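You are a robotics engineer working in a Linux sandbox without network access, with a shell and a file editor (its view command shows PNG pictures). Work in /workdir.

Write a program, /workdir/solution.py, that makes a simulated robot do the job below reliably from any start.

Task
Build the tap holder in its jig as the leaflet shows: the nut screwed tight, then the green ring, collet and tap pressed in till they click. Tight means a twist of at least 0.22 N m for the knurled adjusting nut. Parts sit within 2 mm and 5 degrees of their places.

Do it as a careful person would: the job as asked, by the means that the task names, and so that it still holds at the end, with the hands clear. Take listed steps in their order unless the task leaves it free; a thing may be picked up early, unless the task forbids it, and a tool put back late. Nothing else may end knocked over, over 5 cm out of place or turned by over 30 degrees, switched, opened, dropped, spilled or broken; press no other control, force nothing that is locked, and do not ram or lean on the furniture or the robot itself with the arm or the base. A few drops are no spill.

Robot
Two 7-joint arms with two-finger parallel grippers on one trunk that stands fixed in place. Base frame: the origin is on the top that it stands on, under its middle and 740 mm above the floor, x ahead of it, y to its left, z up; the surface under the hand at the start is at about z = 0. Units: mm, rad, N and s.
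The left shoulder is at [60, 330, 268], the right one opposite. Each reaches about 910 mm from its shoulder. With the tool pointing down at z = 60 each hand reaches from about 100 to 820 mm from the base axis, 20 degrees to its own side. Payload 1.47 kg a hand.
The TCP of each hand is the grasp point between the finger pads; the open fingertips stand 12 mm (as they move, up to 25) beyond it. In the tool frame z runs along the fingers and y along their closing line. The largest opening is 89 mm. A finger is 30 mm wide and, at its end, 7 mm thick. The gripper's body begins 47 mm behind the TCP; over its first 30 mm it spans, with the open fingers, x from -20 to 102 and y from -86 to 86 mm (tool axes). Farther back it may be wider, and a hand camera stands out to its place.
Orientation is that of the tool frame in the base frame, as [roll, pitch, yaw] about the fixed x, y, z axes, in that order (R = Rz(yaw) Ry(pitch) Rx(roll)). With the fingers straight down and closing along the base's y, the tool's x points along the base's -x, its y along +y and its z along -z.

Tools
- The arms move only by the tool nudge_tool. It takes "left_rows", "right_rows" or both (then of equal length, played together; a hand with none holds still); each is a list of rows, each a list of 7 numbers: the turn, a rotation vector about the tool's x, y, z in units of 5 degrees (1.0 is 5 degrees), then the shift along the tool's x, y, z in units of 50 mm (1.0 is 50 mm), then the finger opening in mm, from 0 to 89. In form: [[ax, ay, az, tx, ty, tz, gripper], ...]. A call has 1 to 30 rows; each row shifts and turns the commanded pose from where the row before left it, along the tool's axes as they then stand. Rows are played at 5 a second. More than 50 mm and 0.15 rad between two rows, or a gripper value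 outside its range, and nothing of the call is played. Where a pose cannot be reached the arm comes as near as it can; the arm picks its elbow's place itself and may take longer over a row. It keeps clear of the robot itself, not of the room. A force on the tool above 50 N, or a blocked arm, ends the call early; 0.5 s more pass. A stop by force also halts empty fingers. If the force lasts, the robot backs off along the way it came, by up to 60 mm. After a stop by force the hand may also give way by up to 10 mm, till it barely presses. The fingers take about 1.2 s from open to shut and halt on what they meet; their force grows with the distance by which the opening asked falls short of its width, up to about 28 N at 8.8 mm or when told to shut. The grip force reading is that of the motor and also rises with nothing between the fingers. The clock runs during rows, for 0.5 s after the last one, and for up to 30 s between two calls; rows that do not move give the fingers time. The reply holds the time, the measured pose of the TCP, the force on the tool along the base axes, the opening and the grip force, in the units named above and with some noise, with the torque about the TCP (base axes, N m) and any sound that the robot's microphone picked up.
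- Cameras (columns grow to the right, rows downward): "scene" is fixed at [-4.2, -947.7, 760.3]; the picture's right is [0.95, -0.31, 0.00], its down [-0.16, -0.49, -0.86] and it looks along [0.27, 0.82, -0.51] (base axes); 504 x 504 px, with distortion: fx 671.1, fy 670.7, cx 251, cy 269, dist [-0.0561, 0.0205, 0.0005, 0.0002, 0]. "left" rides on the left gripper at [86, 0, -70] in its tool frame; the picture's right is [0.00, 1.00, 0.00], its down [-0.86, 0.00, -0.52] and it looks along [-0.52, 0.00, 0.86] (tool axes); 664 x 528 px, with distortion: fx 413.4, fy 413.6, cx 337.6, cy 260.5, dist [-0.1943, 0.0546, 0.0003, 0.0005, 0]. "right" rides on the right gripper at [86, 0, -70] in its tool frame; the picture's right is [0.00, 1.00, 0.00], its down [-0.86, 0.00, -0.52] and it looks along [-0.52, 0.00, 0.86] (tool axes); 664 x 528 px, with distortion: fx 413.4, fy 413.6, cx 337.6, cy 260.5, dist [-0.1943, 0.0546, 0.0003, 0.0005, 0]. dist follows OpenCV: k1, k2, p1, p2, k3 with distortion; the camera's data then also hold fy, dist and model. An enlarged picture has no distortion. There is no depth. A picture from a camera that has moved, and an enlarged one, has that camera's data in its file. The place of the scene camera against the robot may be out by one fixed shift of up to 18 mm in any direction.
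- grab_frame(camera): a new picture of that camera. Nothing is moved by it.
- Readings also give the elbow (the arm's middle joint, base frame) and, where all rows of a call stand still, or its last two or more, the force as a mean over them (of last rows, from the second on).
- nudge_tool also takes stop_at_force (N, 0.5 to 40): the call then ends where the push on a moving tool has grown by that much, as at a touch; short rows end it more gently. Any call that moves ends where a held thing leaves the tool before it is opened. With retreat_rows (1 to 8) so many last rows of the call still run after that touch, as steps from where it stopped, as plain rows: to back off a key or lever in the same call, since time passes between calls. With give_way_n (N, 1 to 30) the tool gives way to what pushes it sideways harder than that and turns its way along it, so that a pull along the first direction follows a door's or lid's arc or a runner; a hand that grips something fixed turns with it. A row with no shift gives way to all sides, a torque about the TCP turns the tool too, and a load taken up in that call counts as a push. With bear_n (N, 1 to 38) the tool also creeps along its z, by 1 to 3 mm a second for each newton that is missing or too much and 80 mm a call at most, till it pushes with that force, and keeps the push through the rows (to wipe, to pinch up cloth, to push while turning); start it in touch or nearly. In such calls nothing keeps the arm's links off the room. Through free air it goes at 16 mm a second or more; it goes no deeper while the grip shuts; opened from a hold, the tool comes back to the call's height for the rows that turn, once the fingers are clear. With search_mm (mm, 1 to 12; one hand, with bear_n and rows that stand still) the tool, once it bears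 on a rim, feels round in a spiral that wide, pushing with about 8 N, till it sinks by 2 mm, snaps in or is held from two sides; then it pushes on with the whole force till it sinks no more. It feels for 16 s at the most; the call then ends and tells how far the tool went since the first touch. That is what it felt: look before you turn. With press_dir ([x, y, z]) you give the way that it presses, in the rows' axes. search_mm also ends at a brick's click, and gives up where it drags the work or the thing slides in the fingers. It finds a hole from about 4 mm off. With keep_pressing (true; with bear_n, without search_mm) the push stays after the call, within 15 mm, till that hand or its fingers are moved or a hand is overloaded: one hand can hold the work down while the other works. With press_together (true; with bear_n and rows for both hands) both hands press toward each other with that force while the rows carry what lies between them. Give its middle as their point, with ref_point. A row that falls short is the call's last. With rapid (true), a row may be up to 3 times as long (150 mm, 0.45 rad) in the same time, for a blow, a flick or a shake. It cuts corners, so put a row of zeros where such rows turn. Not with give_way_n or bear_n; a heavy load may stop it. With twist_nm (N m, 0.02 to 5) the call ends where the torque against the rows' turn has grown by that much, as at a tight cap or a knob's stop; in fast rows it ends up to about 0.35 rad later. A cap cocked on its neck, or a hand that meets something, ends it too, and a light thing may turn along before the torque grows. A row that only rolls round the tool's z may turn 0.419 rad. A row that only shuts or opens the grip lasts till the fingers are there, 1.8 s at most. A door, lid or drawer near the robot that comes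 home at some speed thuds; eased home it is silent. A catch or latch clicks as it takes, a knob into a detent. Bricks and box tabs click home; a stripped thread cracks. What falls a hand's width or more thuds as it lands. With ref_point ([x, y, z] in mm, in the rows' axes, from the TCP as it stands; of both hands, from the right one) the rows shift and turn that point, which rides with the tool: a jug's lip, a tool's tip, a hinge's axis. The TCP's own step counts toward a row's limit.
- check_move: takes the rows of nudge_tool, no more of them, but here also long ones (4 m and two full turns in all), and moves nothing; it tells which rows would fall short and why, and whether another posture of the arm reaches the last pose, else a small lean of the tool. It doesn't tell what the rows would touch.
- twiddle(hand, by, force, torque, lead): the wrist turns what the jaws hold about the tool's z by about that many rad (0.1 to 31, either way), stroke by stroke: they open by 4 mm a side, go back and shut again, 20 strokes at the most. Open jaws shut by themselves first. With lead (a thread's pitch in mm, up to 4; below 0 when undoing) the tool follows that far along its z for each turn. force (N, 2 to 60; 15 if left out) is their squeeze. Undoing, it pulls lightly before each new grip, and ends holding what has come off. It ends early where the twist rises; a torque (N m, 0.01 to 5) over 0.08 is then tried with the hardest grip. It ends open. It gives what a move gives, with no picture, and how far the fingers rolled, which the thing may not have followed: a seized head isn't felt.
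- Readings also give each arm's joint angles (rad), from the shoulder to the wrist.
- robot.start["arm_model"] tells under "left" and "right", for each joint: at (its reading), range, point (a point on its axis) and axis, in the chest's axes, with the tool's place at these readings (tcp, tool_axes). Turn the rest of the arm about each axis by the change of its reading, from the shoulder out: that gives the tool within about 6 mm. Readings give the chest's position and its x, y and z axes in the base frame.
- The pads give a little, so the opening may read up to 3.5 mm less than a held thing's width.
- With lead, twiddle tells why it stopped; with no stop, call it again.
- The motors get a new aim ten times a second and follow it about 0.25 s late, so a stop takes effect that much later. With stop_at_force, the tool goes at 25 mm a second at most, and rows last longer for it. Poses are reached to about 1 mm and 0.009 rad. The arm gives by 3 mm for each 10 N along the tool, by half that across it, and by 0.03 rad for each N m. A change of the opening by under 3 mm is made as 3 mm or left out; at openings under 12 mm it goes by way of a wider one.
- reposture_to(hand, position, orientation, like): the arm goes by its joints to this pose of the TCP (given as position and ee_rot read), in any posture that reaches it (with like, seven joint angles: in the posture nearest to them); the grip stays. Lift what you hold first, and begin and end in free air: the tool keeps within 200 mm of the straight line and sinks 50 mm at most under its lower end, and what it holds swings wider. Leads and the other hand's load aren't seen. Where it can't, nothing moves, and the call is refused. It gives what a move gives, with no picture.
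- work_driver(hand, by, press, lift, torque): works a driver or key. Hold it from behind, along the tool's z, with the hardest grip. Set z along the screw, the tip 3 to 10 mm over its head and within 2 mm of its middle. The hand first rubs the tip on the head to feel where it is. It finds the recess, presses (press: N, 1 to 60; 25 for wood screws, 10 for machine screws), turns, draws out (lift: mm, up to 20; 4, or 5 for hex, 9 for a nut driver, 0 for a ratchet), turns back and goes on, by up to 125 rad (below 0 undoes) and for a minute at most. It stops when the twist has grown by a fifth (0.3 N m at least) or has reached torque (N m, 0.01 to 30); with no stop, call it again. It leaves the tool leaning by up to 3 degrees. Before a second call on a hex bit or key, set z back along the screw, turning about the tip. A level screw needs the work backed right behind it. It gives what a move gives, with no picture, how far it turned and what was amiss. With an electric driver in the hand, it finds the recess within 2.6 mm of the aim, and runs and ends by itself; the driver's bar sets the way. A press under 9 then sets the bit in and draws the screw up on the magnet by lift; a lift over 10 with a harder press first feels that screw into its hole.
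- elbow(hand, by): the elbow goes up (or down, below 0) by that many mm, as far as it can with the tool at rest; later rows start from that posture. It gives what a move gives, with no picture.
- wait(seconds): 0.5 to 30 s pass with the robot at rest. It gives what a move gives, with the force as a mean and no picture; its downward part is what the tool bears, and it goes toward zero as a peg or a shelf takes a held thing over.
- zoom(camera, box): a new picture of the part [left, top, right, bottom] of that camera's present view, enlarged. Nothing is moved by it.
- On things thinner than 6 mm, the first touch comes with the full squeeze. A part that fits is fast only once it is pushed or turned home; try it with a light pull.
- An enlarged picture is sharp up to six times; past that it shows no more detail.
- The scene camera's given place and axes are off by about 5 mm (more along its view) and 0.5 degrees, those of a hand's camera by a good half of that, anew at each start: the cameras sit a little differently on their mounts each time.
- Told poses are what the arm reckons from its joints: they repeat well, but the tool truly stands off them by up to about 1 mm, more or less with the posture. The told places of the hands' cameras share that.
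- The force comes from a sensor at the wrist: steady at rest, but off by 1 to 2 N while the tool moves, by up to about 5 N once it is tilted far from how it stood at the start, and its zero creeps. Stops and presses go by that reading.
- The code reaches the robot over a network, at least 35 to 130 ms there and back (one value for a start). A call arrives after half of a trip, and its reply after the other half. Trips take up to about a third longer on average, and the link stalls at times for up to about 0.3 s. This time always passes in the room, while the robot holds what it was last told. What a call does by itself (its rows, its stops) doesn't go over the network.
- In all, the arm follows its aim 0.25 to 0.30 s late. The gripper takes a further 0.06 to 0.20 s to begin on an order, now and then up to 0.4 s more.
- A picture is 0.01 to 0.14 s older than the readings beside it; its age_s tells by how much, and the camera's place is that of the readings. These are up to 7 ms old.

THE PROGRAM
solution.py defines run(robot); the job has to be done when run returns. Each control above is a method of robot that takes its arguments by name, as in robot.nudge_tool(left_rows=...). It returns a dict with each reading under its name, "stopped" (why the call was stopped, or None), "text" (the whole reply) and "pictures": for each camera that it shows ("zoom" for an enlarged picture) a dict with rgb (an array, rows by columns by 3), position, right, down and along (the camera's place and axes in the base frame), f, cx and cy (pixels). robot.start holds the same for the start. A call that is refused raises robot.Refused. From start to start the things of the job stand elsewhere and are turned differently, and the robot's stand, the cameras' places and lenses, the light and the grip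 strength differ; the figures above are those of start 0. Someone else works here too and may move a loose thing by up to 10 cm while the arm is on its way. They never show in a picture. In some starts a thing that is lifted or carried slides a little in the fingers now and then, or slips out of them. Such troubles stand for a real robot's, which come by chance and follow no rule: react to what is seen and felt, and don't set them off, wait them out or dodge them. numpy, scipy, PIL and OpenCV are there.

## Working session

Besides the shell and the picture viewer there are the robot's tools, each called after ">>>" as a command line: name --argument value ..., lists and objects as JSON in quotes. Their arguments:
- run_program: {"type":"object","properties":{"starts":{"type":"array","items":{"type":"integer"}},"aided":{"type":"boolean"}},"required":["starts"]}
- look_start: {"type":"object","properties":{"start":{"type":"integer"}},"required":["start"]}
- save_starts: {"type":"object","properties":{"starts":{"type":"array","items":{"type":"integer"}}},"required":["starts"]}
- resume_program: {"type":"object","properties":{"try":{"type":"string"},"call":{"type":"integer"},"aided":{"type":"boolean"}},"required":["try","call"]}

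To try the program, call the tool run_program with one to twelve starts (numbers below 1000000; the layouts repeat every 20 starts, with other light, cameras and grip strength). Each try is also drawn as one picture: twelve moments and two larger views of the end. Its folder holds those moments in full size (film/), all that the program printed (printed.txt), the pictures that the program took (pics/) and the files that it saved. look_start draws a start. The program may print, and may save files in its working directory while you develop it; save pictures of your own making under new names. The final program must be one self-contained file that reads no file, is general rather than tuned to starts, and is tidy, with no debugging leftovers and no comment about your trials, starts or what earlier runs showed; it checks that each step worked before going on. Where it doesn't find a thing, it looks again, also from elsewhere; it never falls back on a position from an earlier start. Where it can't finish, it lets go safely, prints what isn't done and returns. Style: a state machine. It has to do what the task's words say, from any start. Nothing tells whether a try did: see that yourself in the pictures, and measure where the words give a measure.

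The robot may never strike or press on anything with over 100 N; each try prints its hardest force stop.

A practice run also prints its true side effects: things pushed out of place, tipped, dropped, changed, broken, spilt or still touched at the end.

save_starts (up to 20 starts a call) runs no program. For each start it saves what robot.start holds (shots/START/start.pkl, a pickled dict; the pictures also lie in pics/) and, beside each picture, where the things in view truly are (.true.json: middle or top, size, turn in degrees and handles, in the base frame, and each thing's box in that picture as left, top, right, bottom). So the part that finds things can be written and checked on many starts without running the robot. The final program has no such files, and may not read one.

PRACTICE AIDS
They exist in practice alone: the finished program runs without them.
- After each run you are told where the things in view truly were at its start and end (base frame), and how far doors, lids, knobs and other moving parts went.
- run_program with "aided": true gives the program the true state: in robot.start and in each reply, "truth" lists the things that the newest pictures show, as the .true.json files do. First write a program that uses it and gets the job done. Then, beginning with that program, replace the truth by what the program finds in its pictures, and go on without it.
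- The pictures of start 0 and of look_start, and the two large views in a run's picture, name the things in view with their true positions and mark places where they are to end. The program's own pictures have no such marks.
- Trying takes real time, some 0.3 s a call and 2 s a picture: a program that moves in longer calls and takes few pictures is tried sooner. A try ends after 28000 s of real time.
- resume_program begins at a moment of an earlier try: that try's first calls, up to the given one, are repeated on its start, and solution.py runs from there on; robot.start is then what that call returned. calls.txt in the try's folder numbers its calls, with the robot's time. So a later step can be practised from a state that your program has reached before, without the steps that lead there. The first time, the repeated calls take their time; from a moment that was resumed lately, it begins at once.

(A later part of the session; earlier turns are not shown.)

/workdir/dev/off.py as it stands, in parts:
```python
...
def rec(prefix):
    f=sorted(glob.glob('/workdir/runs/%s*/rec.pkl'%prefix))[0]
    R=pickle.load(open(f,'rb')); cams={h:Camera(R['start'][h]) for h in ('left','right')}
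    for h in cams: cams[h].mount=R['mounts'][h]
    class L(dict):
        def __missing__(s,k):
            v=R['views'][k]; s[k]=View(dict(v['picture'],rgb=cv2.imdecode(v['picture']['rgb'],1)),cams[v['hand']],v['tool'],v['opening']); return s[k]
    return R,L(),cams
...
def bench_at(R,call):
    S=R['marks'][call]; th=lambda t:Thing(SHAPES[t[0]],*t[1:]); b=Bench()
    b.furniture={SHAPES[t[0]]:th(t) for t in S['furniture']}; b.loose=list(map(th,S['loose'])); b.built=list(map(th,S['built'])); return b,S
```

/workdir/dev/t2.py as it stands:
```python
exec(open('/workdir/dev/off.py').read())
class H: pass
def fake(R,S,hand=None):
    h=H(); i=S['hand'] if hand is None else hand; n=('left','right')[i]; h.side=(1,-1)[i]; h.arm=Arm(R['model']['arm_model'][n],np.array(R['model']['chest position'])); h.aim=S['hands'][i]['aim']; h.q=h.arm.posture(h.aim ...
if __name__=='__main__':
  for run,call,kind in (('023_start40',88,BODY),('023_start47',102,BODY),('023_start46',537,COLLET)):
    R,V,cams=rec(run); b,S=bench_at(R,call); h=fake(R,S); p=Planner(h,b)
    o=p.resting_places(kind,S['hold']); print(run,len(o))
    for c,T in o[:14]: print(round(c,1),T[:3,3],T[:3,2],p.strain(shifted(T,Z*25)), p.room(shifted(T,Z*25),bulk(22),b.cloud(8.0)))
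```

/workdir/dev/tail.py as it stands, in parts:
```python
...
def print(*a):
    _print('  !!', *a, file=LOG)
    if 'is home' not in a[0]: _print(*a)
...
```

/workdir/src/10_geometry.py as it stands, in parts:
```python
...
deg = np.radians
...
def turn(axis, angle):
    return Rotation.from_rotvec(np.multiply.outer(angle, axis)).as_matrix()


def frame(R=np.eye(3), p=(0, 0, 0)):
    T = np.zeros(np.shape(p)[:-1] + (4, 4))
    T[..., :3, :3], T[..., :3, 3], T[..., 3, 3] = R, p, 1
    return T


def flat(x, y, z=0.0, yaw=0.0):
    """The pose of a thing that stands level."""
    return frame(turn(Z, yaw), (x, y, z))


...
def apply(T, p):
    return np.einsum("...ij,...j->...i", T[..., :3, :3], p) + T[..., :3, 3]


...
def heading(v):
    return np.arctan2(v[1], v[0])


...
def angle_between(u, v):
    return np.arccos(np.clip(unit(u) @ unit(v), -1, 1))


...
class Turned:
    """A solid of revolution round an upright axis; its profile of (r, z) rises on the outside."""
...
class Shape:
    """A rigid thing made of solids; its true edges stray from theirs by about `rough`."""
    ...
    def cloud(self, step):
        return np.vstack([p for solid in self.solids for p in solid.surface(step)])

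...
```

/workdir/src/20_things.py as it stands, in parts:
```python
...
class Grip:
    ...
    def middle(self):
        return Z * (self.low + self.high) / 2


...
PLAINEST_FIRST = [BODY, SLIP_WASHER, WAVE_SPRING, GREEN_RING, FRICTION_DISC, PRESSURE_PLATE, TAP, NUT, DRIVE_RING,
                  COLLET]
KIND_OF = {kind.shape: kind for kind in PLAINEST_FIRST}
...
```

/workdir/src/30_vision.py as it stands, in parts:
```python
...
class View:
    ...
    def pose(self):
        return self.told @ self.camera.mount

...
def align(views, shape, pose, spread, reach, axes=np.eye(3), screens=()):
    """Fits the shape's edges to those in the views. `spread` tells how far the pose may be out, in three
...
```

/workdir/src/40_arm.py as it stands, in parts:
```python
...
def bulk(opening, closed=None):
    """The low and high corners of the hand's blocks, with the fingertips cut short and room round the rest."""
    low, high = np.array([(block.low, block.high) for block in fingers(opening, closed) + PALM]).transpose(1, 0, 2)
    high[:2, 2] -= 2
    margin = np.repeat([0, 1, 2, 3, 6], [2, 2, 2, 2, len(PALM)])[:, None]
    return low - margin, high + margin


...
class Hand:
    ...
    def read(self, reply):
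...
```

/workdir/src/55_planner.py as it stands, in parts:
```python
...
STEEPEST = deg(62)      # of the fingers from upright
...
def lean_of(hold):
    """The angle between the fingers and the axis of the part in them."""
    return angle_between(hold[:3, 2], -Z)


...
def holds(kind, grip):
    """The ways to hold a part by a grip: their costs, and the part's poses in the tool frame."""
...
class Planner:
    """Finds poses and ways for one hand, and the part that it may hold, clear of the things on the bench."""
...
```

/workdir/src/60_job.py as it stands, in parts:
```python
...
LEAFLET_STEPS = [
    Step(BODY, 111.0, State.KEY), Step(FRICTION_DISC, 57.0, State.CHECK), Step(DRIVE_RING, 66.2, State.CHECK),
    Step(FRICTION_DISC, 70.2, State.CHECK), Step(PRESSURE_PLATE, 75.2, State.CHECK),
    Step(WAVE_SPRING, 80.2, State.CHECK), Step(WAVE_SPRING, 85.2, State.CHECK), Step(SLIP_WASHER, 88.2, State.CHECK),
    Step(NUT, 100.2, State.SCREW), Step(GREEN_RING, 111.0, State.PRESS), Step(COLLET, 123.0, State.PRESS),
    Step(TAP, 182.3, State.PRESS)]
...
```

View /workdir/view/a.png

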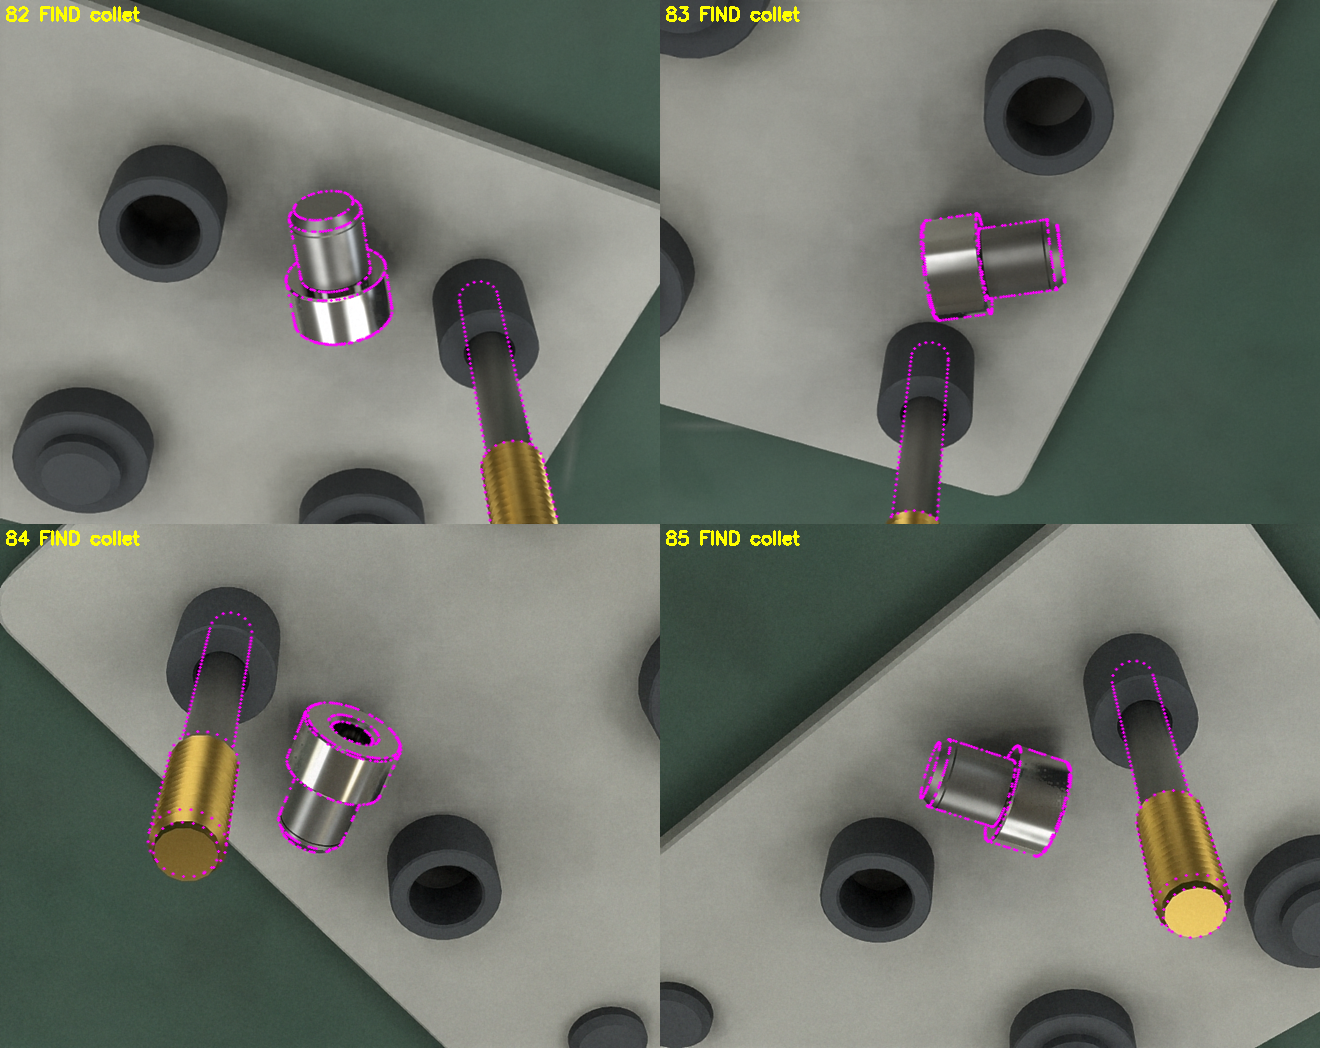

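```bash
cd /workdir && cat > dev/t_scale.py <<'E'
exec(open('/workdir/dev/off.py').read())
kind={k.name.split()[0]:k for k in PLAINEST_FIRST}[sys.argv[1]]
S=[]
for f in sorted(glob.glob('/workdir/runs/02[58]*/rec.pkl')):
    R,V,cams=rec(os.path.basename(os.path.dirname(f)))
    M=[m for c,m in R['marks'].items() if m['state']=='INSERT' and LEAFLET_STEPS[-m['steps']].kind is kind]
    n=[i for i,v in enumerate(R['views']) if v['state']=='INSERT '+kind.name]
    if M and n: S.append((V[n[0]],M[0]['hold']))
def mk(kr,kz): return Shape(*(Turned(s.colour,s.profile*(kr,kz)) for s in kind.shape.solids),rough=kind.shape.rough)
for kr,kz in eval(sys.argv[2]):
    sh=mk(kr,kz); o=[]
    for v,hold in S:
        t=align([v],sh,v.tool@hold,[2.5,0.7,2.5,0.005,0.1,0.005],2.5,v.tool[:3,:3]); h=np.linalg.inv(v.tool)@t.pose
        o.append(np.r_[(h-hold)[:3,3],np.degrees((h-hold)[0,2]),t.outline])
    o=np.array(o); print(kr,kz,len(o),np.median(o,0),1.48*np.median(abs(o-np.median(o,0)),0))
E
(python3 dev/t_scale.py collet "[(1,1),(.993,1),(.986,1),(.98,1),(.986,.99),(.99,.99)]"; python3 dev/t_scale.py tap "[(1,1),(.99,1),(.98,1),(1,.993)]") & (python3 dev/t_scale.py adjusting "[(1,1),(.995,1)]"; python3 dev/t_scale.py drive "[(1,1),(.995,1)]"; cat > dev/t_why.py <<'E'
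exec(open('/workdir/dev/t2.py').read().split("if __name__")[0])
run,call=sys.argv[1].split(':'); R,V,cams=rec(run); b,S=bench_at(R,int(call)); h=fake(R,S); part=b.loose[S['part']]; p=Planner(h,b)
kind=KIND_OF[part.shape]; axis=part.axis; pose=frame(turn(Z,heading(axis))@turn(Y,angle_between(axis,Z)),part.centre-axis*part.shape.middle[2])
c=b.cloud(4.0,part); c=c[np.linalg.norm(c-part.centre,axis=1)<160]
for grip in kind.grips:
    own=kind.shape.cloud(4.0); cloud=np.vstack([c,apply(pose,own[np.hypot(*own.T[:2])>grip.width/2+1])])
    costs,poses=holds(kind,grip); res=[]
    for a in deg(np.arange(0,360,10)):
        for cost,hold in zip(costs,poses):
            tool=pose@flat(0,0,0,a)@np.linalg.inv(hold)
            if -tool[2,2]<np.cos(STEEPEST) or abs(tool[2,1])>.4: continue
            low,high=bulk(grip.width+7,grip.width); pts=(cloud-tool[:3,3])@tool[:3,:3]; keep=((pts>low.min(0)-5)&(pts<high.max(0)+5)).all(1); pts=pts[keep]
            g=np.maximum(low[:,None]-pts,pts-high[:,None]).max(2); i,j=np.unravel_index(g.argmin(),g.shape)
            res.append((g.min(),cost,np.degrees(lean_of(hold)),tool[2,1],i,cloud[keep][j],hold[:3,3]))
    for r in sorted(res,key=lambda r:-r[0])[:5]: print(grip.width,'room %.1f cost %.1f lean %.0f roll %.2f block %d'%r[:5],*r[5:])
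E
python3 dev/t_why.py 028_start80:616); wait
```

```text
1 1 13 [-0.59  0.18  0.39  0.11  0.67] [0.27 0.16 0.19 0.27 0.05]
0.995 1 13 [-0.27  0.16  0.15  0.29  0.65] [0.25 0.14 0.23 0.27 0.03]
1 1 10 [-1.25  0.09  0.9   0.97  0.72] [0.38 0.23 0.41 0.33 0.09]
0.993 1 10 [-0.99  0.08  0.47  1.14  0.72] [0.42 0.22 0.43 0.42 0.09]
0.986 1 10 [-0.68  0.07  0.09  1.3   0.72] [0.37 0.22 0.24 0.36 0.07]
0.98 1 10 [-0.39  0.09 -0.32  1.55  0.72] [0.43 0.25 0.26 0.38 0.08]
0.986 0.99 10 [-0.4   0.07 -0.38  1.11  0.71] [0.37 0.23 0.35 0.27 0.06]
0.99 0.99 10 [-0.69  0.1  -0.09  1.08  0.71] [0.8  0.2  0.28 0.24 0.1 ]
1 1 14 [-0.51  0.06  0.58 -0.53  0.64] [0.37 0.12 0.59 0.84 0.06]
0.995 1 14 [-0.24  0.06  0.37 -0.44  0.64] [0.43 0.12 0.52 0.78 0.06]
1 1 10 [-0.89  0.07  0.22  0.46  0.64] [0.26 0.35 0.76 0.23 0.1 ]
0.99 1 10 [-0.63  0.08 -0.16  0.58  0.65] [0.35 0.35 0.98 0.13 0.09]
0.98 1 10 [-0.52  0.12 -0.06  0.62  0.63] [0.48 0.23 0.69 0.35 0.12]
1 0.993 10 [-0.6   0.07 -0.44  0.27  0.64] [0.33 0.33 0.65 0.24 0.09]
22.3 room 1.5 cost 20.8 lean 115 roll -0.34 block 0 [ 351.74 -183.94   10.  ] [-30.89   0.    13.74]
22.3 room 1.5 cost 20.8 lean 115 roll 0.34 block 1 [ 351.74 -183.94   10.  ] [30.89  0.   13.74]
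22.3 room 1.2 cost 20.7 lean 130 roll -0.17 block 1 [ 346.85 -226.14   29.35] [-27.66   0.     8.67]
22.3 room 1.2 cost 20.7 lean 130 roll 0.17 block 0 [ 346.85 -226.14   29.35] [27.66  0.    8.67]
22.3 room 0.7 cost 19.5 lean 115 roll -0.34 block 0 [ 355.43 -185.33   10.  ] [-25.89   0.    13.74]
15.6 room 2.2 cost 23.6 lean 145 roll -0.17 block 1 [ 355.71 -199.16   31.62] [15.16  0.   16.06]
15.6 room 2.2 cost 23.6 lean 145 roll 0.17 block 0 [ 355.71 -199.16   31.62] [-15.16   0.    16.06]
15.6 room 2.0 cost 22.9 lean 103 roll -0.17 block 3 [ 379.5  -174.08   25.  ] [-1.23  0.   21.41]
15.6 room 2.0 cost 22.9 lean 103 roll 0.17 block 2 [ 379.5  -174.08   25.  ] [ 1.23  0.   21.41]
15.6 room 1.7 cost 23.6 lean 130 roll 0.17 block 1 [ 357.76 -212.48   26.71] [-11.89   0.    19.65]
```

```bash
cd /workdir && wc -l src/* && cat src/00_head* src/10_geometry* src/20_things*
```

```text
   14 src/00_head.py
  228 src/10_geometry.py
  105 src/20_things.py
  347 src/30_vision.py
  227 src/40_arm.py
  153 src/50_bench.py
  227 src/55_planner.py
  500 src/60_job.py
 1801 total
"""Builds the tap holder in its jig. Lengths are in mm, angles in rad, forces in N."""

from copy import copy
from dataclasses import dataclass
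from enum import Enum, auto
from functools import cache
from itertools import islice

import cv2
import numpy as np
from scipy.optimize import least_squares
from scipy.spatial import KDTree
from scipy.spatial.transform import Rotation

# ---------------------------------------------------------------- geometry

X, Y, Z = np.eye(3)
deg = np.radians


def unit(v):
    v = np.asarray(v, float)
    return v / np.maximum(np.linalg.norm(v, axis=-1, keepdims=True), 1e-12)


def turn(axis, angle):
    return Rotation.from_rotvec(np.multiply.outer(angle, axis)).as_matrix()


def frame(R=np.eye(3), p=(0, 0, 0)):
    T = np.zeros(np.shape(p)[:-1] + (4, 4))
    T[..., :3, :3], T[..., :3, 3], T[..., 3, 3] = R, p, 1
    return T


def flat(x, y, z=0.0, yaw=0.0):
    """The pose of a thing that stands level."""
    return frame(turn(Z, yaw), (x, y, z))


def shifted(T, by):
    return frame(T[:3, :3], T[:3, 3] + by)


def raised(T, height):
    return shifted(T, Z * max(height - T[2, 3], 0))


def about(origin, R):
    """A rotation round a point."""
    return frame(R, origin - R @ origin)


def apply(T, p):
    return np.einsum("...ij,...j->...i", T[..., :3, :3], p) + T[..., :3, 3]


def wrap(angle, period=2 * np.pi):
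    return (angle + period / 2) % period - period / 2


def heading(v):
    return np.arctan2(v[1], v[0])


def level(angle):
    return np.array([np.cos(angle), np.sin(angle), 0.0])


def angle_between(u, v):
    return np.arccos(np.clip(unit(u) @ unit(v), -1, 1))


def swing(u, v):
    """The shortest rotation that takes direction u to direction v."""
    return turn(unit(np.cross(u, v)), angle_between(u, v))


def rotation_between(A, B):
    """The rotation vector, in A's axes, that takes pose A's axes to pose B's."""
    return Rotation.from_matrix(A[:3, :3].T @ B[:3, :3]).as_rotvec()


def angle_from(A, B):
    return np.linalg.norm(rotation_between(A, B))


def between(A, B, step, sweep):
    """Poses on the straight way from A to B, at most `step` and `sweep` apart; B is the last."""
    spin, shift = rotation_between(A, B), B[:3, 3] - A[:3, 3]
    count = int(np.ceil(max(np.linalg.norm(shift) / step, np.linalg.norm(spin) / sweep, 0.5)))
    shares = np.arange(1, count + 1) / count
    return list(frame(A[:3, :3] @ turn(spin, shares), A[:3, 3] + np.outer(shares, shift)))


def grid(*axes):
    return np.stack([g.ravel() for g in np.meshgrid(*axes, indexing="ij")], -1)


def span(low, high, step):
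    return np.linspace(low, high, int(np.ceil((high - low) / step)) + 1)


def segment(a, b, step):
    """Points along a straight edge, and their tangents."""
    count = max(int(np.linalg.norm(b - a) / step), 1)
    return a + np.outer((np.arange(count) + 0.5) / count, b - a), np.tile(unit(b - a), (count, 1))


def some(count, *arrays):
    """At most `count` rows of the arrays, spread evenly."""
    keep = np.random.default_rng(0).permutation(len(arrays[0]))[:count]
    return [a[keep] for a in arrays]


class Turned:
    """A solid of revolution round an upright axis; its profile of (r, z) rises on the outside."""

    def __init__(self, colour, profile, at=(0, 0)):
        self.colour, self.profile, self.at = colour, np.array(profile, float), np.array([*at, 0.0])
        self.low = self.profile[:, 1].min() - 1
        corners = (self.profile - (0, self.low)) * 10
        table = np.zeros((int(corners[:, 1].max()) + 10, int(corners[:, 0].max()) + 10), np.uint8)
        cv2.fillPoly(table, [corners.round().astype(np.int32)], 1)
        self.table = cv2.erode(table, np.ones((3, 3), np.uint8)).astype(bool)

    def contains(self, p):
        r = np.hypot(p[..., 0] - self.at[0], p[..., 1] - self.at[1])
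        rows, columns = self.table.shape
        row = np.clip((p[..., 2] - self.low) * 10 + 0.5, 0, rows - 1).astype(int)
        return self.table[row, np.minimum(r * 10 + 0.5, columns - 1).astype(int)]

    def circle(self, r, z, step):
        a = span(0, 2 * np.pi, step / max(r, 0.1))[1:]
        return self.at + np.c_[r * np.cos(a), r * np.sin(a), z + 0 * a], np.c_[-np.sin(a), np.cos(a), 0 * a]

    def edges(self, eye, step):
        """The rims, and the sides as they show from the eye."""
        away, bearing = np.hypot(*(eye - self.at)[:2]), heading(eye - self.at)
        for (r, z), (r2, z2) in zip(self.profile, np.roll(self.profile, -1, 0)):
            if r > 0:
                yield self.circle(r, z, step)
            if r == r2 and 0 < r < away and z2 > z + 2:
                for side in (1, -1):
                    foot = self.at + r * level(bearing + side * np.arccos(r / away))
                    yield segment(foot + z * Z, foot + z2 * Z, step)

    def surface(self, step, rims=True):
        for a, b in zip(self.profile, np.roll(self.profile, -1, 0)):
            for r, z in np.vstack([segment(a, b, step)[0]] + [a] * rims):
                yield self.circle(r, z, step)[0]


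class Box:
    """A block along the axes of `at`; `blunt` mm of its upright corners are rounded off."""

    def __init__(self, colour, x, y, z, blunt=0.0, at=np.eye(4)):
        self.low, self.high = np.sort([x, y, z]).T.astype(float)
        self.colour, self.blunt, self.at = colour, blunt, at

    def outside(self, p):
        p = (p - self.at[:3, 3]) @ self.at[:3, :3]
        return np.maximum(self.low - p, p - self.high)

    def contains(self, p):
        return self.outside(p).max(-1) < -0.15

    def corners(self):
        return apply(self.at, grid(*zip(self.low, self.high)))

    def edges(self, eye, step):
        corners = self.corners()
        for i in range(8):
            for bit in (4, 2) if self.blunt else (4, 2, 1):
                if not i & bit:
                    a, b = corners[i], corners[i | bit]
                    yield segment(a + unit(b - a) * self.blunt, b - unit(b - a) * self.blunt, step)

    def surface(self, step, rims=True):
        p = grid(*(span(a, b, step) for a, b in zip(self.low, self.high)))
        faces = ((p == self.low) | (p == self.high)).sum(1)
        yield apply(self.at, p[faces >= 1 if rims else faces == 1])


class Shape:
    """A rigid thing made of solids; its true edges stray from theirs by about `rough`."""

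    def __init__(self, *solids, rough=0.16):
        self.solids, self.rough = solids, rough
        low, high = self.cloud(10.0).min(0), self.cloud(10.0).max(0)
        self.height, self.size, self.middle = high[2], max(high - low), Z * high[2] / 2
        self.stoutness = min(2 * (high - low)[0] / high[2], 1)
        self.round = all(isinstance(s, Turned) and not s.at.any() for s in solids)

    @cache
    def cloud(self, step):
        return np.vstack([p for solid in self.solids for p in solid.surface(step)])

    @cache
    def core(self):
        """Points spread through the inside."""
        cloud = self.cloud(10.0)
        points = np.random.default_rng(0).uniform(cloud.min(0), cloud.max(0), (600, 3))
        return points[self.contains(points)]

    def contains(self, points):
        return np.any([solid.contains(points) for solid in self.solids], 0)

    def hides(self, points, eye):
        """Whether the shape stands between each point and the eye."""
        steps = np.cumsum(np.linspace(0.3, max(self.size / 40, 2), 70))
        return self.contains(points[:, None] + unit(eye - points)[:, None] * steps[:, None]).any(1)

    def edges(self, eye, count):
        """Points and tangents of the edges that show from the eye."""
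        step = self.size * 6 / count
        edges = (edge for solid in self.solids for edge in solid.edges(eye, step))
        points, tangents = map(np.vstack, zip(*edges))
        seen = ~self.hides(points, eye)
        return some(count, points[seen], tangents[seen])

    def patches(self, eye, count):
        """Points of the faces that show from the eye, and their colours."""
        faces = [(p, s.colour) for s in self.solids for p in s.surface(self.size / 20, rims=False)]
        points, colours = some(count * 8, np.vstack([p for p, _ in faces]),
                               np.concatenate([np.full(len(p), colour) for p, colour in faces]))
        seen = ~self.hides(points, eye)
        return points[seen][:count], colours[seen][:count]

    @cache
    def marks(self, bearing, slope, distance):
        """A few edges and patches, as they show from an eye that stands so from the middle."""
        eye = self.middle + distance * (np.cos(slope) * level(bearing) + np.sin(slope) * Z)
        return *self.edges(eye, 56), *self.patches(eye, 16)


def rod(colour, radius, low, high, at=(0, 0)):
    return Turned(colour, [(0, low), (radius, low), (radius, high), (0, high)], at)


def tube(colour, outer, inner, low, high, at=(0, 0)):
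    return Turned(colour, [(inner, low), (outer, low), (outer, high), (inner, high)], at)


# ---------------------------------------------------------------- the things of the job

MAT, PALE, STEEL, SHINY, DARK, COPPER, GOLD, RED, BLUE, GREEN = range(10)


@dataclass(frozen=True)
class Grip:
    """A stretch of a part's axis where it may be gripped, and its width there."""
    low: float
    high: float
    width: float

    @property
    def middle(self):
        return Z * (self.low + self.high) / 2


@dataclass(frozen=True)
class Kind:
    """A sort of part. Its own z is its axis, from the end that goes in first."""
    name: str
    shape: Shape
    colour: int         # that marks it out
    mark: float         # where along its axis it has that colour
    grips: tuple        # the first is the one to fit it by; another serves to get it out of a tight spot
    leans: tuple        # the angles from upright, in degrees, at which it may lie about

    @property
    def width(self):
        return self.grips[0].width

    @property
    def is_ring(self):
        return self.shape.height < self.width / 2


def ring(name, colour, outer, top, chamfer=0.0, bottom=0.0, rough=0.16):
    inner, c = 11.95, chamfer
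    corners = [(inner + c, bottom), (outer - c, bottom), (outer, bottom + c), (outer, top - c),
               (outer - c, top), (inner + c, top), (inner, top - c), (inner, bottom + c)]
    shape = Shape(Turned(colour, corners if c else corners[::2]), rough=rough)
    return Kind(name, shape, colour, top / 2, (Grip(0, top + bottom, 2 * outer),), (0, 14, 28, 42, 58, 74, 90))


FRICTION_DISC = ring("friction disc", COPPER, 22.0, 3.9, chamfer=0.5)
DRIVE_RING = ring("drive ring", SHINY, 24.5, 9.1, rough=0.45)
PRESSURE_PLATE = ring("pressure plate", GOLD, 23.45, 4.9, chamfer=0.55)
WAVE_SPRING = ring("wave spring", BLUE, 21.0, 4.1, bottom=1.2, rough=0.3)
SLIP_WASHER = ring("slip washer", RED, 21.95, 2.9, chamfer=0.5)
NUT = ring("adjusting nut", DARK, 22.1, 12.0, rough=0.2)
GREEN_RING = ring("green ring", GREEN, 17.5, 9.8, chamfer=0.55)
BODY = Kind("holder body", Shape(
    Turned(SHINY, [(0, 0), (13.3, 0), (15.6, 1.9), (15.6, 31.2), (0, 31.2)]),
    Turned(DARK, [(0, 31.2), (24.4, 31.2), (24.4, 37.4), (23.8, 38), (0, 38)]),
    Turned(SHINY, [(0, 38), (11.65, 38), (11.65, 93.6), (10.4, 96), (8.9, 96), (8, 93.4), (8, 76), (0, 76)])),
    DARK, 35, (Grip(41, 93, 23.3), Grip(2, 30, 31.2)), (0, 60, 74, 90, 103, 180))
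COLLET = Kind("collet", Shape(
    Turned(SHINY, [(0, 0), (6.4, 0), (7.8, 2), (7.8, 17.1), (0, 17.1)]),
    Turned(SHINY, [(0, 17.1), (11.16, 17.1), (11.16, 28.6), (10.7, 29.1), (5.85, 29.1), (4.75, 28), (4.75, 17.5),
                   (0, 17.5)])),
    SHINY, 16, (Grip(17.1, 29, 22.3), Grip(2, 16, 15.6)), (0, 25, 55, 77, 90, 115, 180))
TAP = Kind("tap", Shape(
    rod(SHINY, 4.55, 0, 57.9), Turned(GOLD, [(0, 57.9), (5.9, 57.9), (5.9, 83), (4.9, 85), (0, 85)])),
    GOLD, 71, (Grip(58, 83, 11.8), Grip(15, 55, 9.1)), (0, 75, 89, 104))
PLAINEST_FIRST = [BODY, SLIP_WASHER, WAVE_SPRING, GREEN_RING, FRICTION_DISC, PRESSURE_PLATE, TAP, NUT, DRIVE_RING,
                  COLLET]
KIND_OF = {kind.shape: kind for kind in PLAINEST_FIRST}

SHAFT_END = Shape(Turned(SHINY, [(0, 70), (11.65, 70), *BODY.shape.solids[2].profile[2:]]))
JIG = Shape(
    Box(STEEL, (-45, 45), (-60, 60), (0, 9), blunt=5), Box(STEEL, (-44, 44), (-59, 59), (1, 10), blunt=5),
    Turned(STEEL, [(15.9, 10), (30, 10), (30, 37.4), (29.4, 38), (17.3, 38), (15.9, 36.6)]),
    *(rod(DARK, 5.35, 9, 10.2, (34 * x, 49 * y)) for x, y in grid((1, -1), (1, -1))),
    *(Box(DARK, (5.5 * x, 14.35 * x), (17.25 * y, 25.95 * y), (38, 46)) for x, y in grid((1, -1), (1, -1))))


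@dataclass(frozen=True)
class Board:
    """A board's shape, bare and with its parts on it, and the places made for these."""
    bare: Shape
    full: Shape
    stations: list


def board(stations, *fixtures):
    pedestal = [(0, 10), (17, 10), (17, 20), (10.3, 20), (10.3, 25), (0, 25)]
    rings = [(kind, place[:2]) for kind, place in stations if kind.is_ring]
    solids = [Box(PALE, (-115, 115), (-75, 75), (0, 10), blunt=8), *fixtures]
    solids += [Turned(STEEL, pedestal, at) for _, at in rings]
    stock = [Turned(kind.colour, kind.shape.solids[0].profile + (0, 20), at) for kind, at in rings]
    return Board(Shape(*solids), Shape(*solids, *stock), stations)


BOARDS = [
    board([(FRICTION_DISC, (-76, -38, 20)), (FRICTION_DISC, (-76, 38, 20)), (DRIVE_RING, (0, -38, 20)),
           (WAVE_SPRING, (0, 38, 20)), (SLIP_WASHER, (76, 38, 20))], tube(STEEL, 21.3, 17.7, 10, 20.7, (76, -38))),
    board([(NUT, (-76, -38, 20)), (PRESSURE_PLATE, (0, -38, 20)), (WAVE_SPRING, (76, -38, 20)), (TAP, (76, 38, 10))],
          rod(STEEL, 10.5, 10, 15, (-76, 38)), tube(STEEL, 13, 8.6, 10, 25, (0, 38)),
          tube(STEEL, 11, 5.6, 10, 31.5, (76, 38)))]
LEAFLET = Shape(Box(PALE, (-210, 210), (0, 301), (-11, 0), at=frame(turn(X, deg(60.2)), (0, -97.3, 5.5))),
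                Box(PALE, (-210, 210), (0, 260), (0, 12), at=frame(turn(X, deg(100)), (0, 96, 0))), rough=1.5)
# The robot's fixed parts, with the room that it keeps round its arms' columns.
TRUNK = Shape(rod(PALE, 55, 0, 700), *(rod(PALE, 66, 0, 320, (60, y)) for y in (330, -330)))
```

```bash
cd /workdir && cat src/55_planner*
```

```text
# ---------------------------------------------------------------- planning

YAWS = deg(np.arange(0, 360, 30))
LEANS = 12, 18, 25, 33, 39, 45, 55, 65, 77, 90, 103, 115, 130, 145      # between fingers and part, in degrees
STEEPEST = deg(62)      # of the fingers from upright


def aimed(target, distance, yaw, pitch):
    """The tool's pose at which its camera looks at the target from that far."""
    R = pointing_down(yaw, pitch)
    return frame(R, target - R @ apply(LENS, Z * distance))


def least(tool, blocks, direction=Z):
    """How far in the direction the hindmost corner lies of blocks that ride on the tool."""
    along = direction @ tool[:3, :3]
    return direction @ tool[:3, 3] + np.minimum(blocks[0] * along, blocks[1] * along).sum(-1).min()


def lean_of(hold):
    """The angle between the fingers and the axis of the part in them."""
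    return angle_between(hold[:3, 2], -Z)


def can_insert(kind, grip, hold):
    return grip is kind.grips[0] and lean_of(hold) < deg(60 if kind is TAP else 32 if kind.is_ring else 21)


def can_stand(kind, grip, hold):
    """Whether the part stands by itself, and the hand keeps clear of the table when it stands it there."""
    clearance = least(np.linalg.inv(hold), bulk(grip.width + 14, grip.width))
    return kind is not TAP and lean_of(hold) < STEEPEST and clearance > 3


@cache
def holds(kind, grip):
    """The ways to hold a part by a grip: their costs, and the part's poses in the tool frame."""
    line, found = np.outer(np.linspace(grip.low, grip.high, 15), Z) - grip.middle, []
    for lean in deg([sign * a for a in LEANS for sign in (1, -1)] + [0]):
        R = turn(Y, lean) @ DOWN
        for aside, depth in grid((0, 5, -5, 10, -10), np.arange(-12, 21, 1.0 if kind.is_ring else 2.0)):
            contact = line @ R.T + (aside, 0, -depth)
            inset = np.min([15 - abs(contact[:, 0]), -contact[:, 2], contact[:, 2] + 38], 0)
            cover = min(ramp(inset, 0, 3 if kind.is_ring else 6).mean() * max((grip.high - grip.low) / 22, 1), 1)
            if cover < 0.15:
                continue
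            hold = frame(R, (aside, 0, tip_depth(grip.width) - depth) - R @ grip.middle)
            if can_insert(kind, grip, hold):
                cost = abs(lean) * 4 + 0.3 * max(-least(np.linalg.inv(hold), bulk(grip.width)) - 1, 0)
            else:
                cost = (7 if can_stand(kind, grip, hold) else 14) + 3 * kind.grips.index(grip)
            found.append((cost + 8 * (1 - cover) + 0.04 * abs(aside) + 0.01 * depth, hold))
    return [np.array(column) for column in zip(*found)]


@dataclass
class Grasp:
    cost: float
    tool: np.ndarray
    grip: Grip
    hold: np.ndarray
    opening: float


class Planner:
    """Finds poses and ways for one hand, and the part that it may hold, clear of the things on the bench."""

    def __init__(self, hand, bench, load=None):
        self.hand, self.bench, self.blocks = hand, bench, bulk(hand.opening)
        if load is not None:
            low, high = bulk(round(hand.width))
            self.blocks = np.vstack([low, load.min(0)]), np.vstack([high, load.max(0)])

    @staticmethod
    def room(tool, blocks, cloud, table=True):
        """How far the blocks, which ride on the tool, stay from the cloud, the table and the back of the bench."""
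        low, high = blocks
        points = (cloud - tool[:3, 3]) @ tool[:3, :3]
        points = points[((points > low.min(0) - 25) & (points < high.max(0) + 25)).all(1)]
        gaps = np.maximum(low[:, None] - points, points - high[:, None]).max(2)
        return min(gaps.min(initial=25), least(tool, blocks) if table else 25, FAR_EDGE + 120 + least(tool, blocks, -X))

    def forearm_is_clear(self, q):
        leaflet = self.bench.furniture.get(LEAFLET)
        points = self.hand.arm.forearm(q)
        return leaflet is None or np.linalg.norm(leaflet.cloud(30.0)[:, None] - points, axis=-1).min() > 70

    def strain(self, tool):
        """How awkward the pose is for the arm."""
        q, strain = self.hand.arm.posture(tool)
        if q is None or not self.forearm_is_clear(q):
            return np.inf
        bumps = sum(np.linalg.norm((tool[:3, 3] - bump)[:2]) < 80 for bump in self.bench.bumps)
        return strain + 0.15 * abs(q - self.hand.q).max() + 20 * bumps

    def cramp(self, tool, blocks):
        """The cost of coming so near to the robot's fixed parts that the arm might refuse."""
        return 0.04 * max(14 - self.room(tool, blocks, TRUNK.cloud(9.0), table=False), 0) ** 2

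    def travel(self, goal):
        """Takes the hand up, over by its joints, and down to a pose; tells whether there was a way."""
        hand, arm, cloud = self.hand, self.hand.arm, self.bench.cloud(12.0)

        def is_clear(first, last):
            return all(self.room(arm.tool(q), self.blocks, cloud) > 12 and self.forearm_is_clear(q)
                       for q in np.linspace(first, last, 24)[1:-1])

        at_goal = arm.posture(goal)[0]
        for height in (200, 270, 340, 420) if LEAFLET in self.bench.furniture else (420,):
            start, end = raised(hand.aim, height), raised(goal, height)
            first, last = arm.posture(start, hand.q)[0], arm.posture(end, at_goal)[0]
            reachable = all(len(arm.postures(T)) for T in (end, *between(end, goal, 50, 1)))
            if reachable and is_clear(hand.q if first is None else first, last):
                if not hand.is_at(start, 3):
                    hand.move(start, must_reach=False)
                if is_clear(hand.q, last) and hand.reposture(end, last):
                    if hand.is_at(goal, 1.5) or hand.can_move(goal) and hand.move(goal, must_reach=False):
                        return True
                    break
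        return False

    def glide(self, goal):
        """Takes the hand to a pose in straight lines, as low as is safe; tells whether there was such a way."""
        hand, cloud = self.hand, self.bench.cloud(8.0)
        for height in hand.aim[2, 3] + np.array([0, 40, 80, 130, 190]):
            way = raised(hand.aim, height), raised(goal, height), goal
            if all(self.room(T, self.blocks, cloud) > 14 for T in between(*way[:2], 20, 0.2)):
                return hand.can_move(*way) and hand.move(*way, step=30.0, must_reach=False)
        return False

    def travel_to_any(self, options):
        """Takes the empty hand to one of the poses, each given after a cost, that it reaches with ease."""
        cloud, blocks = self.bench.cloud(12.0), bulk(WIDE_OPEN, 0.0)
        rated = [(cost + self.strain(T), T) for cost, T in options if self.room(T, blocks, cloud) > 14]
        return any(self.travel(T) for cost, T in sorted(rated, key=lambda r: r[0])[:5] if cost < np.inf)

    def go_to_see(self, thing, distance, earlier, best_pitch=0):
        """Takes the camera to a slanting view of the thing, from another side than the earlier views."""
        options, probes = [], some(20, thing.cloud(8.0))[0]
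        screens = self.bench.near(thing.centre, 150, thing)
        for yaw, pitch in grid(YAWS, best_pitch + deg([0, -12, 12])):
            T = aimed(thing.centre, distance, yaw, pitch)
            eye = apply(T, LENS[:3, 3])
            apart = min([angle_between(eye - thing.centre, view.eye - thing.centre) for view in earlier] + [1])
            hidden = sum(screen.hides(probes, eye).mean() for screen in screens)
            options.append((8 * max(0.62 - apart, 0) + 4 * hidden + 2 * abs(pitch - best_pitch), T))
        return self.travel_to_any(options)

    def carry(self, options):
        """Takes the held part to one of the poses of the tool, each given after a cost."""
        hand, cloud = self.hand, self.bench.cloud(8.0)
        rated = [(cost + self.strain(T) + self.cramp(T, self.blocks) + 0.3 * angle_from(hand.aim, T), T)
                 for cost, T in options if self.room(T, self.blocks, cloud) > 6]
        return any(angle_between(hand.aim[:3, 2], T[:3, 2]) < deg(35) and self.glide(T) or self.travel(T)
                   for cost, T in sorted(rated, key=lambda r: r[0])[:8] if cost < np.inf)

    def grasp(self, part, failed):
        """The best way to take hold of a part as it lies, by choice unlike the tool's poses that have failed."""
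        kind, axis, best = KIND_OF[part.shape], part.axis, None
        axis = -axis if kind.is_ring and axis[2] < 0 else axis
        axis = Z if axis[2] > np.cos(deg(7)) else axis
        R = turn(Z, heading(axis)) @ turn(Y, angle_between(axis, Z))
        pose = frame(R, part.centre - axis * part.shape.middle[2])
        fine, coarse = self.bench.cloud(4.0, part), self.bench.cloud(12.0, part)
        cloud = np.vstack([fine[np.linalg.norm(fine - part.centre, axis=1) < 55 + part.shape.size / 2],
                           coarse[np.linalg.norm(coarse - part.centre, axis=1) < 350]])
        for grip in kind.grips:
            best = self.better_grasp(best, kind, grip, pose, cloud, failed)
        return best

    def better_grasp(self, best, kind, grip, pose, cloud, failed):
        """The best grasp by this grip of a part in the pose, if that beats the best one so far."""
        own, strains = kind.shape.cloud(4.0), {}
        cloud = np.vstack([cloud, apply(pose, own[np.hypot(*own.T[:2]) > grip.width / 2 + 1])])
        costs, poses = holds(kind, grip)
        tools = pose @ frame(turn(Z, deg(np.arange(0, 360, 10))), np.zeros((36, 3)))[:, None] @ np.linalg.inv(poses)
        tilts, rolls = np.arccos(np.clip(-tools[..., 2, 2], -1, 1)), abs(tools[..., 2, 1])
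        costs = np.where(tilts < STEEPEST, costs + tilts ** 2 + 4 * rolls, np.inf)
        for tool in failed:
            costs += 5 * (np.einsum("...ij,ij->...", tools[..., :3, :3], tool[:3, :3]) > 1 + 2 * np.cos(deg(20)))
        for i, j in zip(*np.unravel_index(np.argsort(costs, None), costs.shape)):
            tool, to_beat = tools[i, j], best.cost - 0.05 if best else np.inf
            if costs[i, j] >= to_beat:
                break
            if least(tool, bulk(grip.width + 7, grip.width)) < 2.5:
                continue
            attitude = i, round(poses[j][0, 2], 3), poses[j][2, 2] > 0
            if attitude not in strains:
                strains[attitude] = 0.6 * self.strain(tool)
            for spare, extra in (7, 1.5), (16, 0):
                cost, (low, high) = costs[i, j] + strains[attitude] + extra, bulk(grip.width + spare, grip.width)
                if cost < to_beat:
                    if self.room(tool, (low, high), cloud) < 2.3:
                        break
                    cost += 0.4 * max(7 - self.room(tool, (low, high - 5 * Z), cloud), 0)
                    cost += self.cramp(tool, (low, high))
                    if cost < to_beat:
                        best, to_beat = Grasp(cost, tool, grip, poses[j], grip.width + spare), cost
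        return best

    def resting_places(self, kind, grip, hold):
        """Poses of the tool, each after a cost, that put the held part on a free spot from which it is
        nearer to going in: standing if the hand can do that, else lying where it can be taken from its top."""
        hand, standing = self.hand, can_stand(kind, grip, hold)
        lean = 0 if standing else max(lean_of(hold) - STEEPEST, 0) if kind.is_ring else deg(76 if kind is BODY else 90)
        up = hold[:3, :3].T @ -Z
        R = turn(Y, lean) @ turn(Z, np.pi - heading(up)) if lean else np.eye(3)
        height = -((kind.shape.cloud(4.0) - kind.shape.middle) @ R[2]).min()
        spots = grid(span(230, 480, 25), hand.side * span(-40, 460, 25), [0])
        free = KDTree(self.bench.cloud(8.0) * (1, 1, 0)).query(spots)[0] - kind.shape.size / 2
        costs = np.linalg.norm(spots - (400, hand.side * 240, 0), axis=1) / 200 - np.minimum(free, 90) / 30
        options = []
        for _ in range(4):
            spot, cost = spots[costs.argmin()], costs.min()
            costs[np.linalg.norm(spots - spot, axis=1) < 70] = np.inf
            for yaw in YAWS:
                pose = frame(turn(Z, yaw) @ R, spot + Z * height) @ frame(p=-kind.shape.middle)
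                tool = pose @ np.linalg.inv(hold)
                if lean and not kind.is_ring:
                    regrasp = frame(turn(Z, yaw) @ pointing_down(0, -deg(50)), spot + Z * 40)
                    if self.room(regrasp, bulk(kind.width + 16), self.bench.cloud(12.0)) > 5:
                        options.append((cost + self.strain(regrasp), tool))
                elif self.room(tool, bulk(grip.width + 14), self.bench.cloud(12.0), table=False) > 8:
                    options.append((cost, tool))
        return options
```

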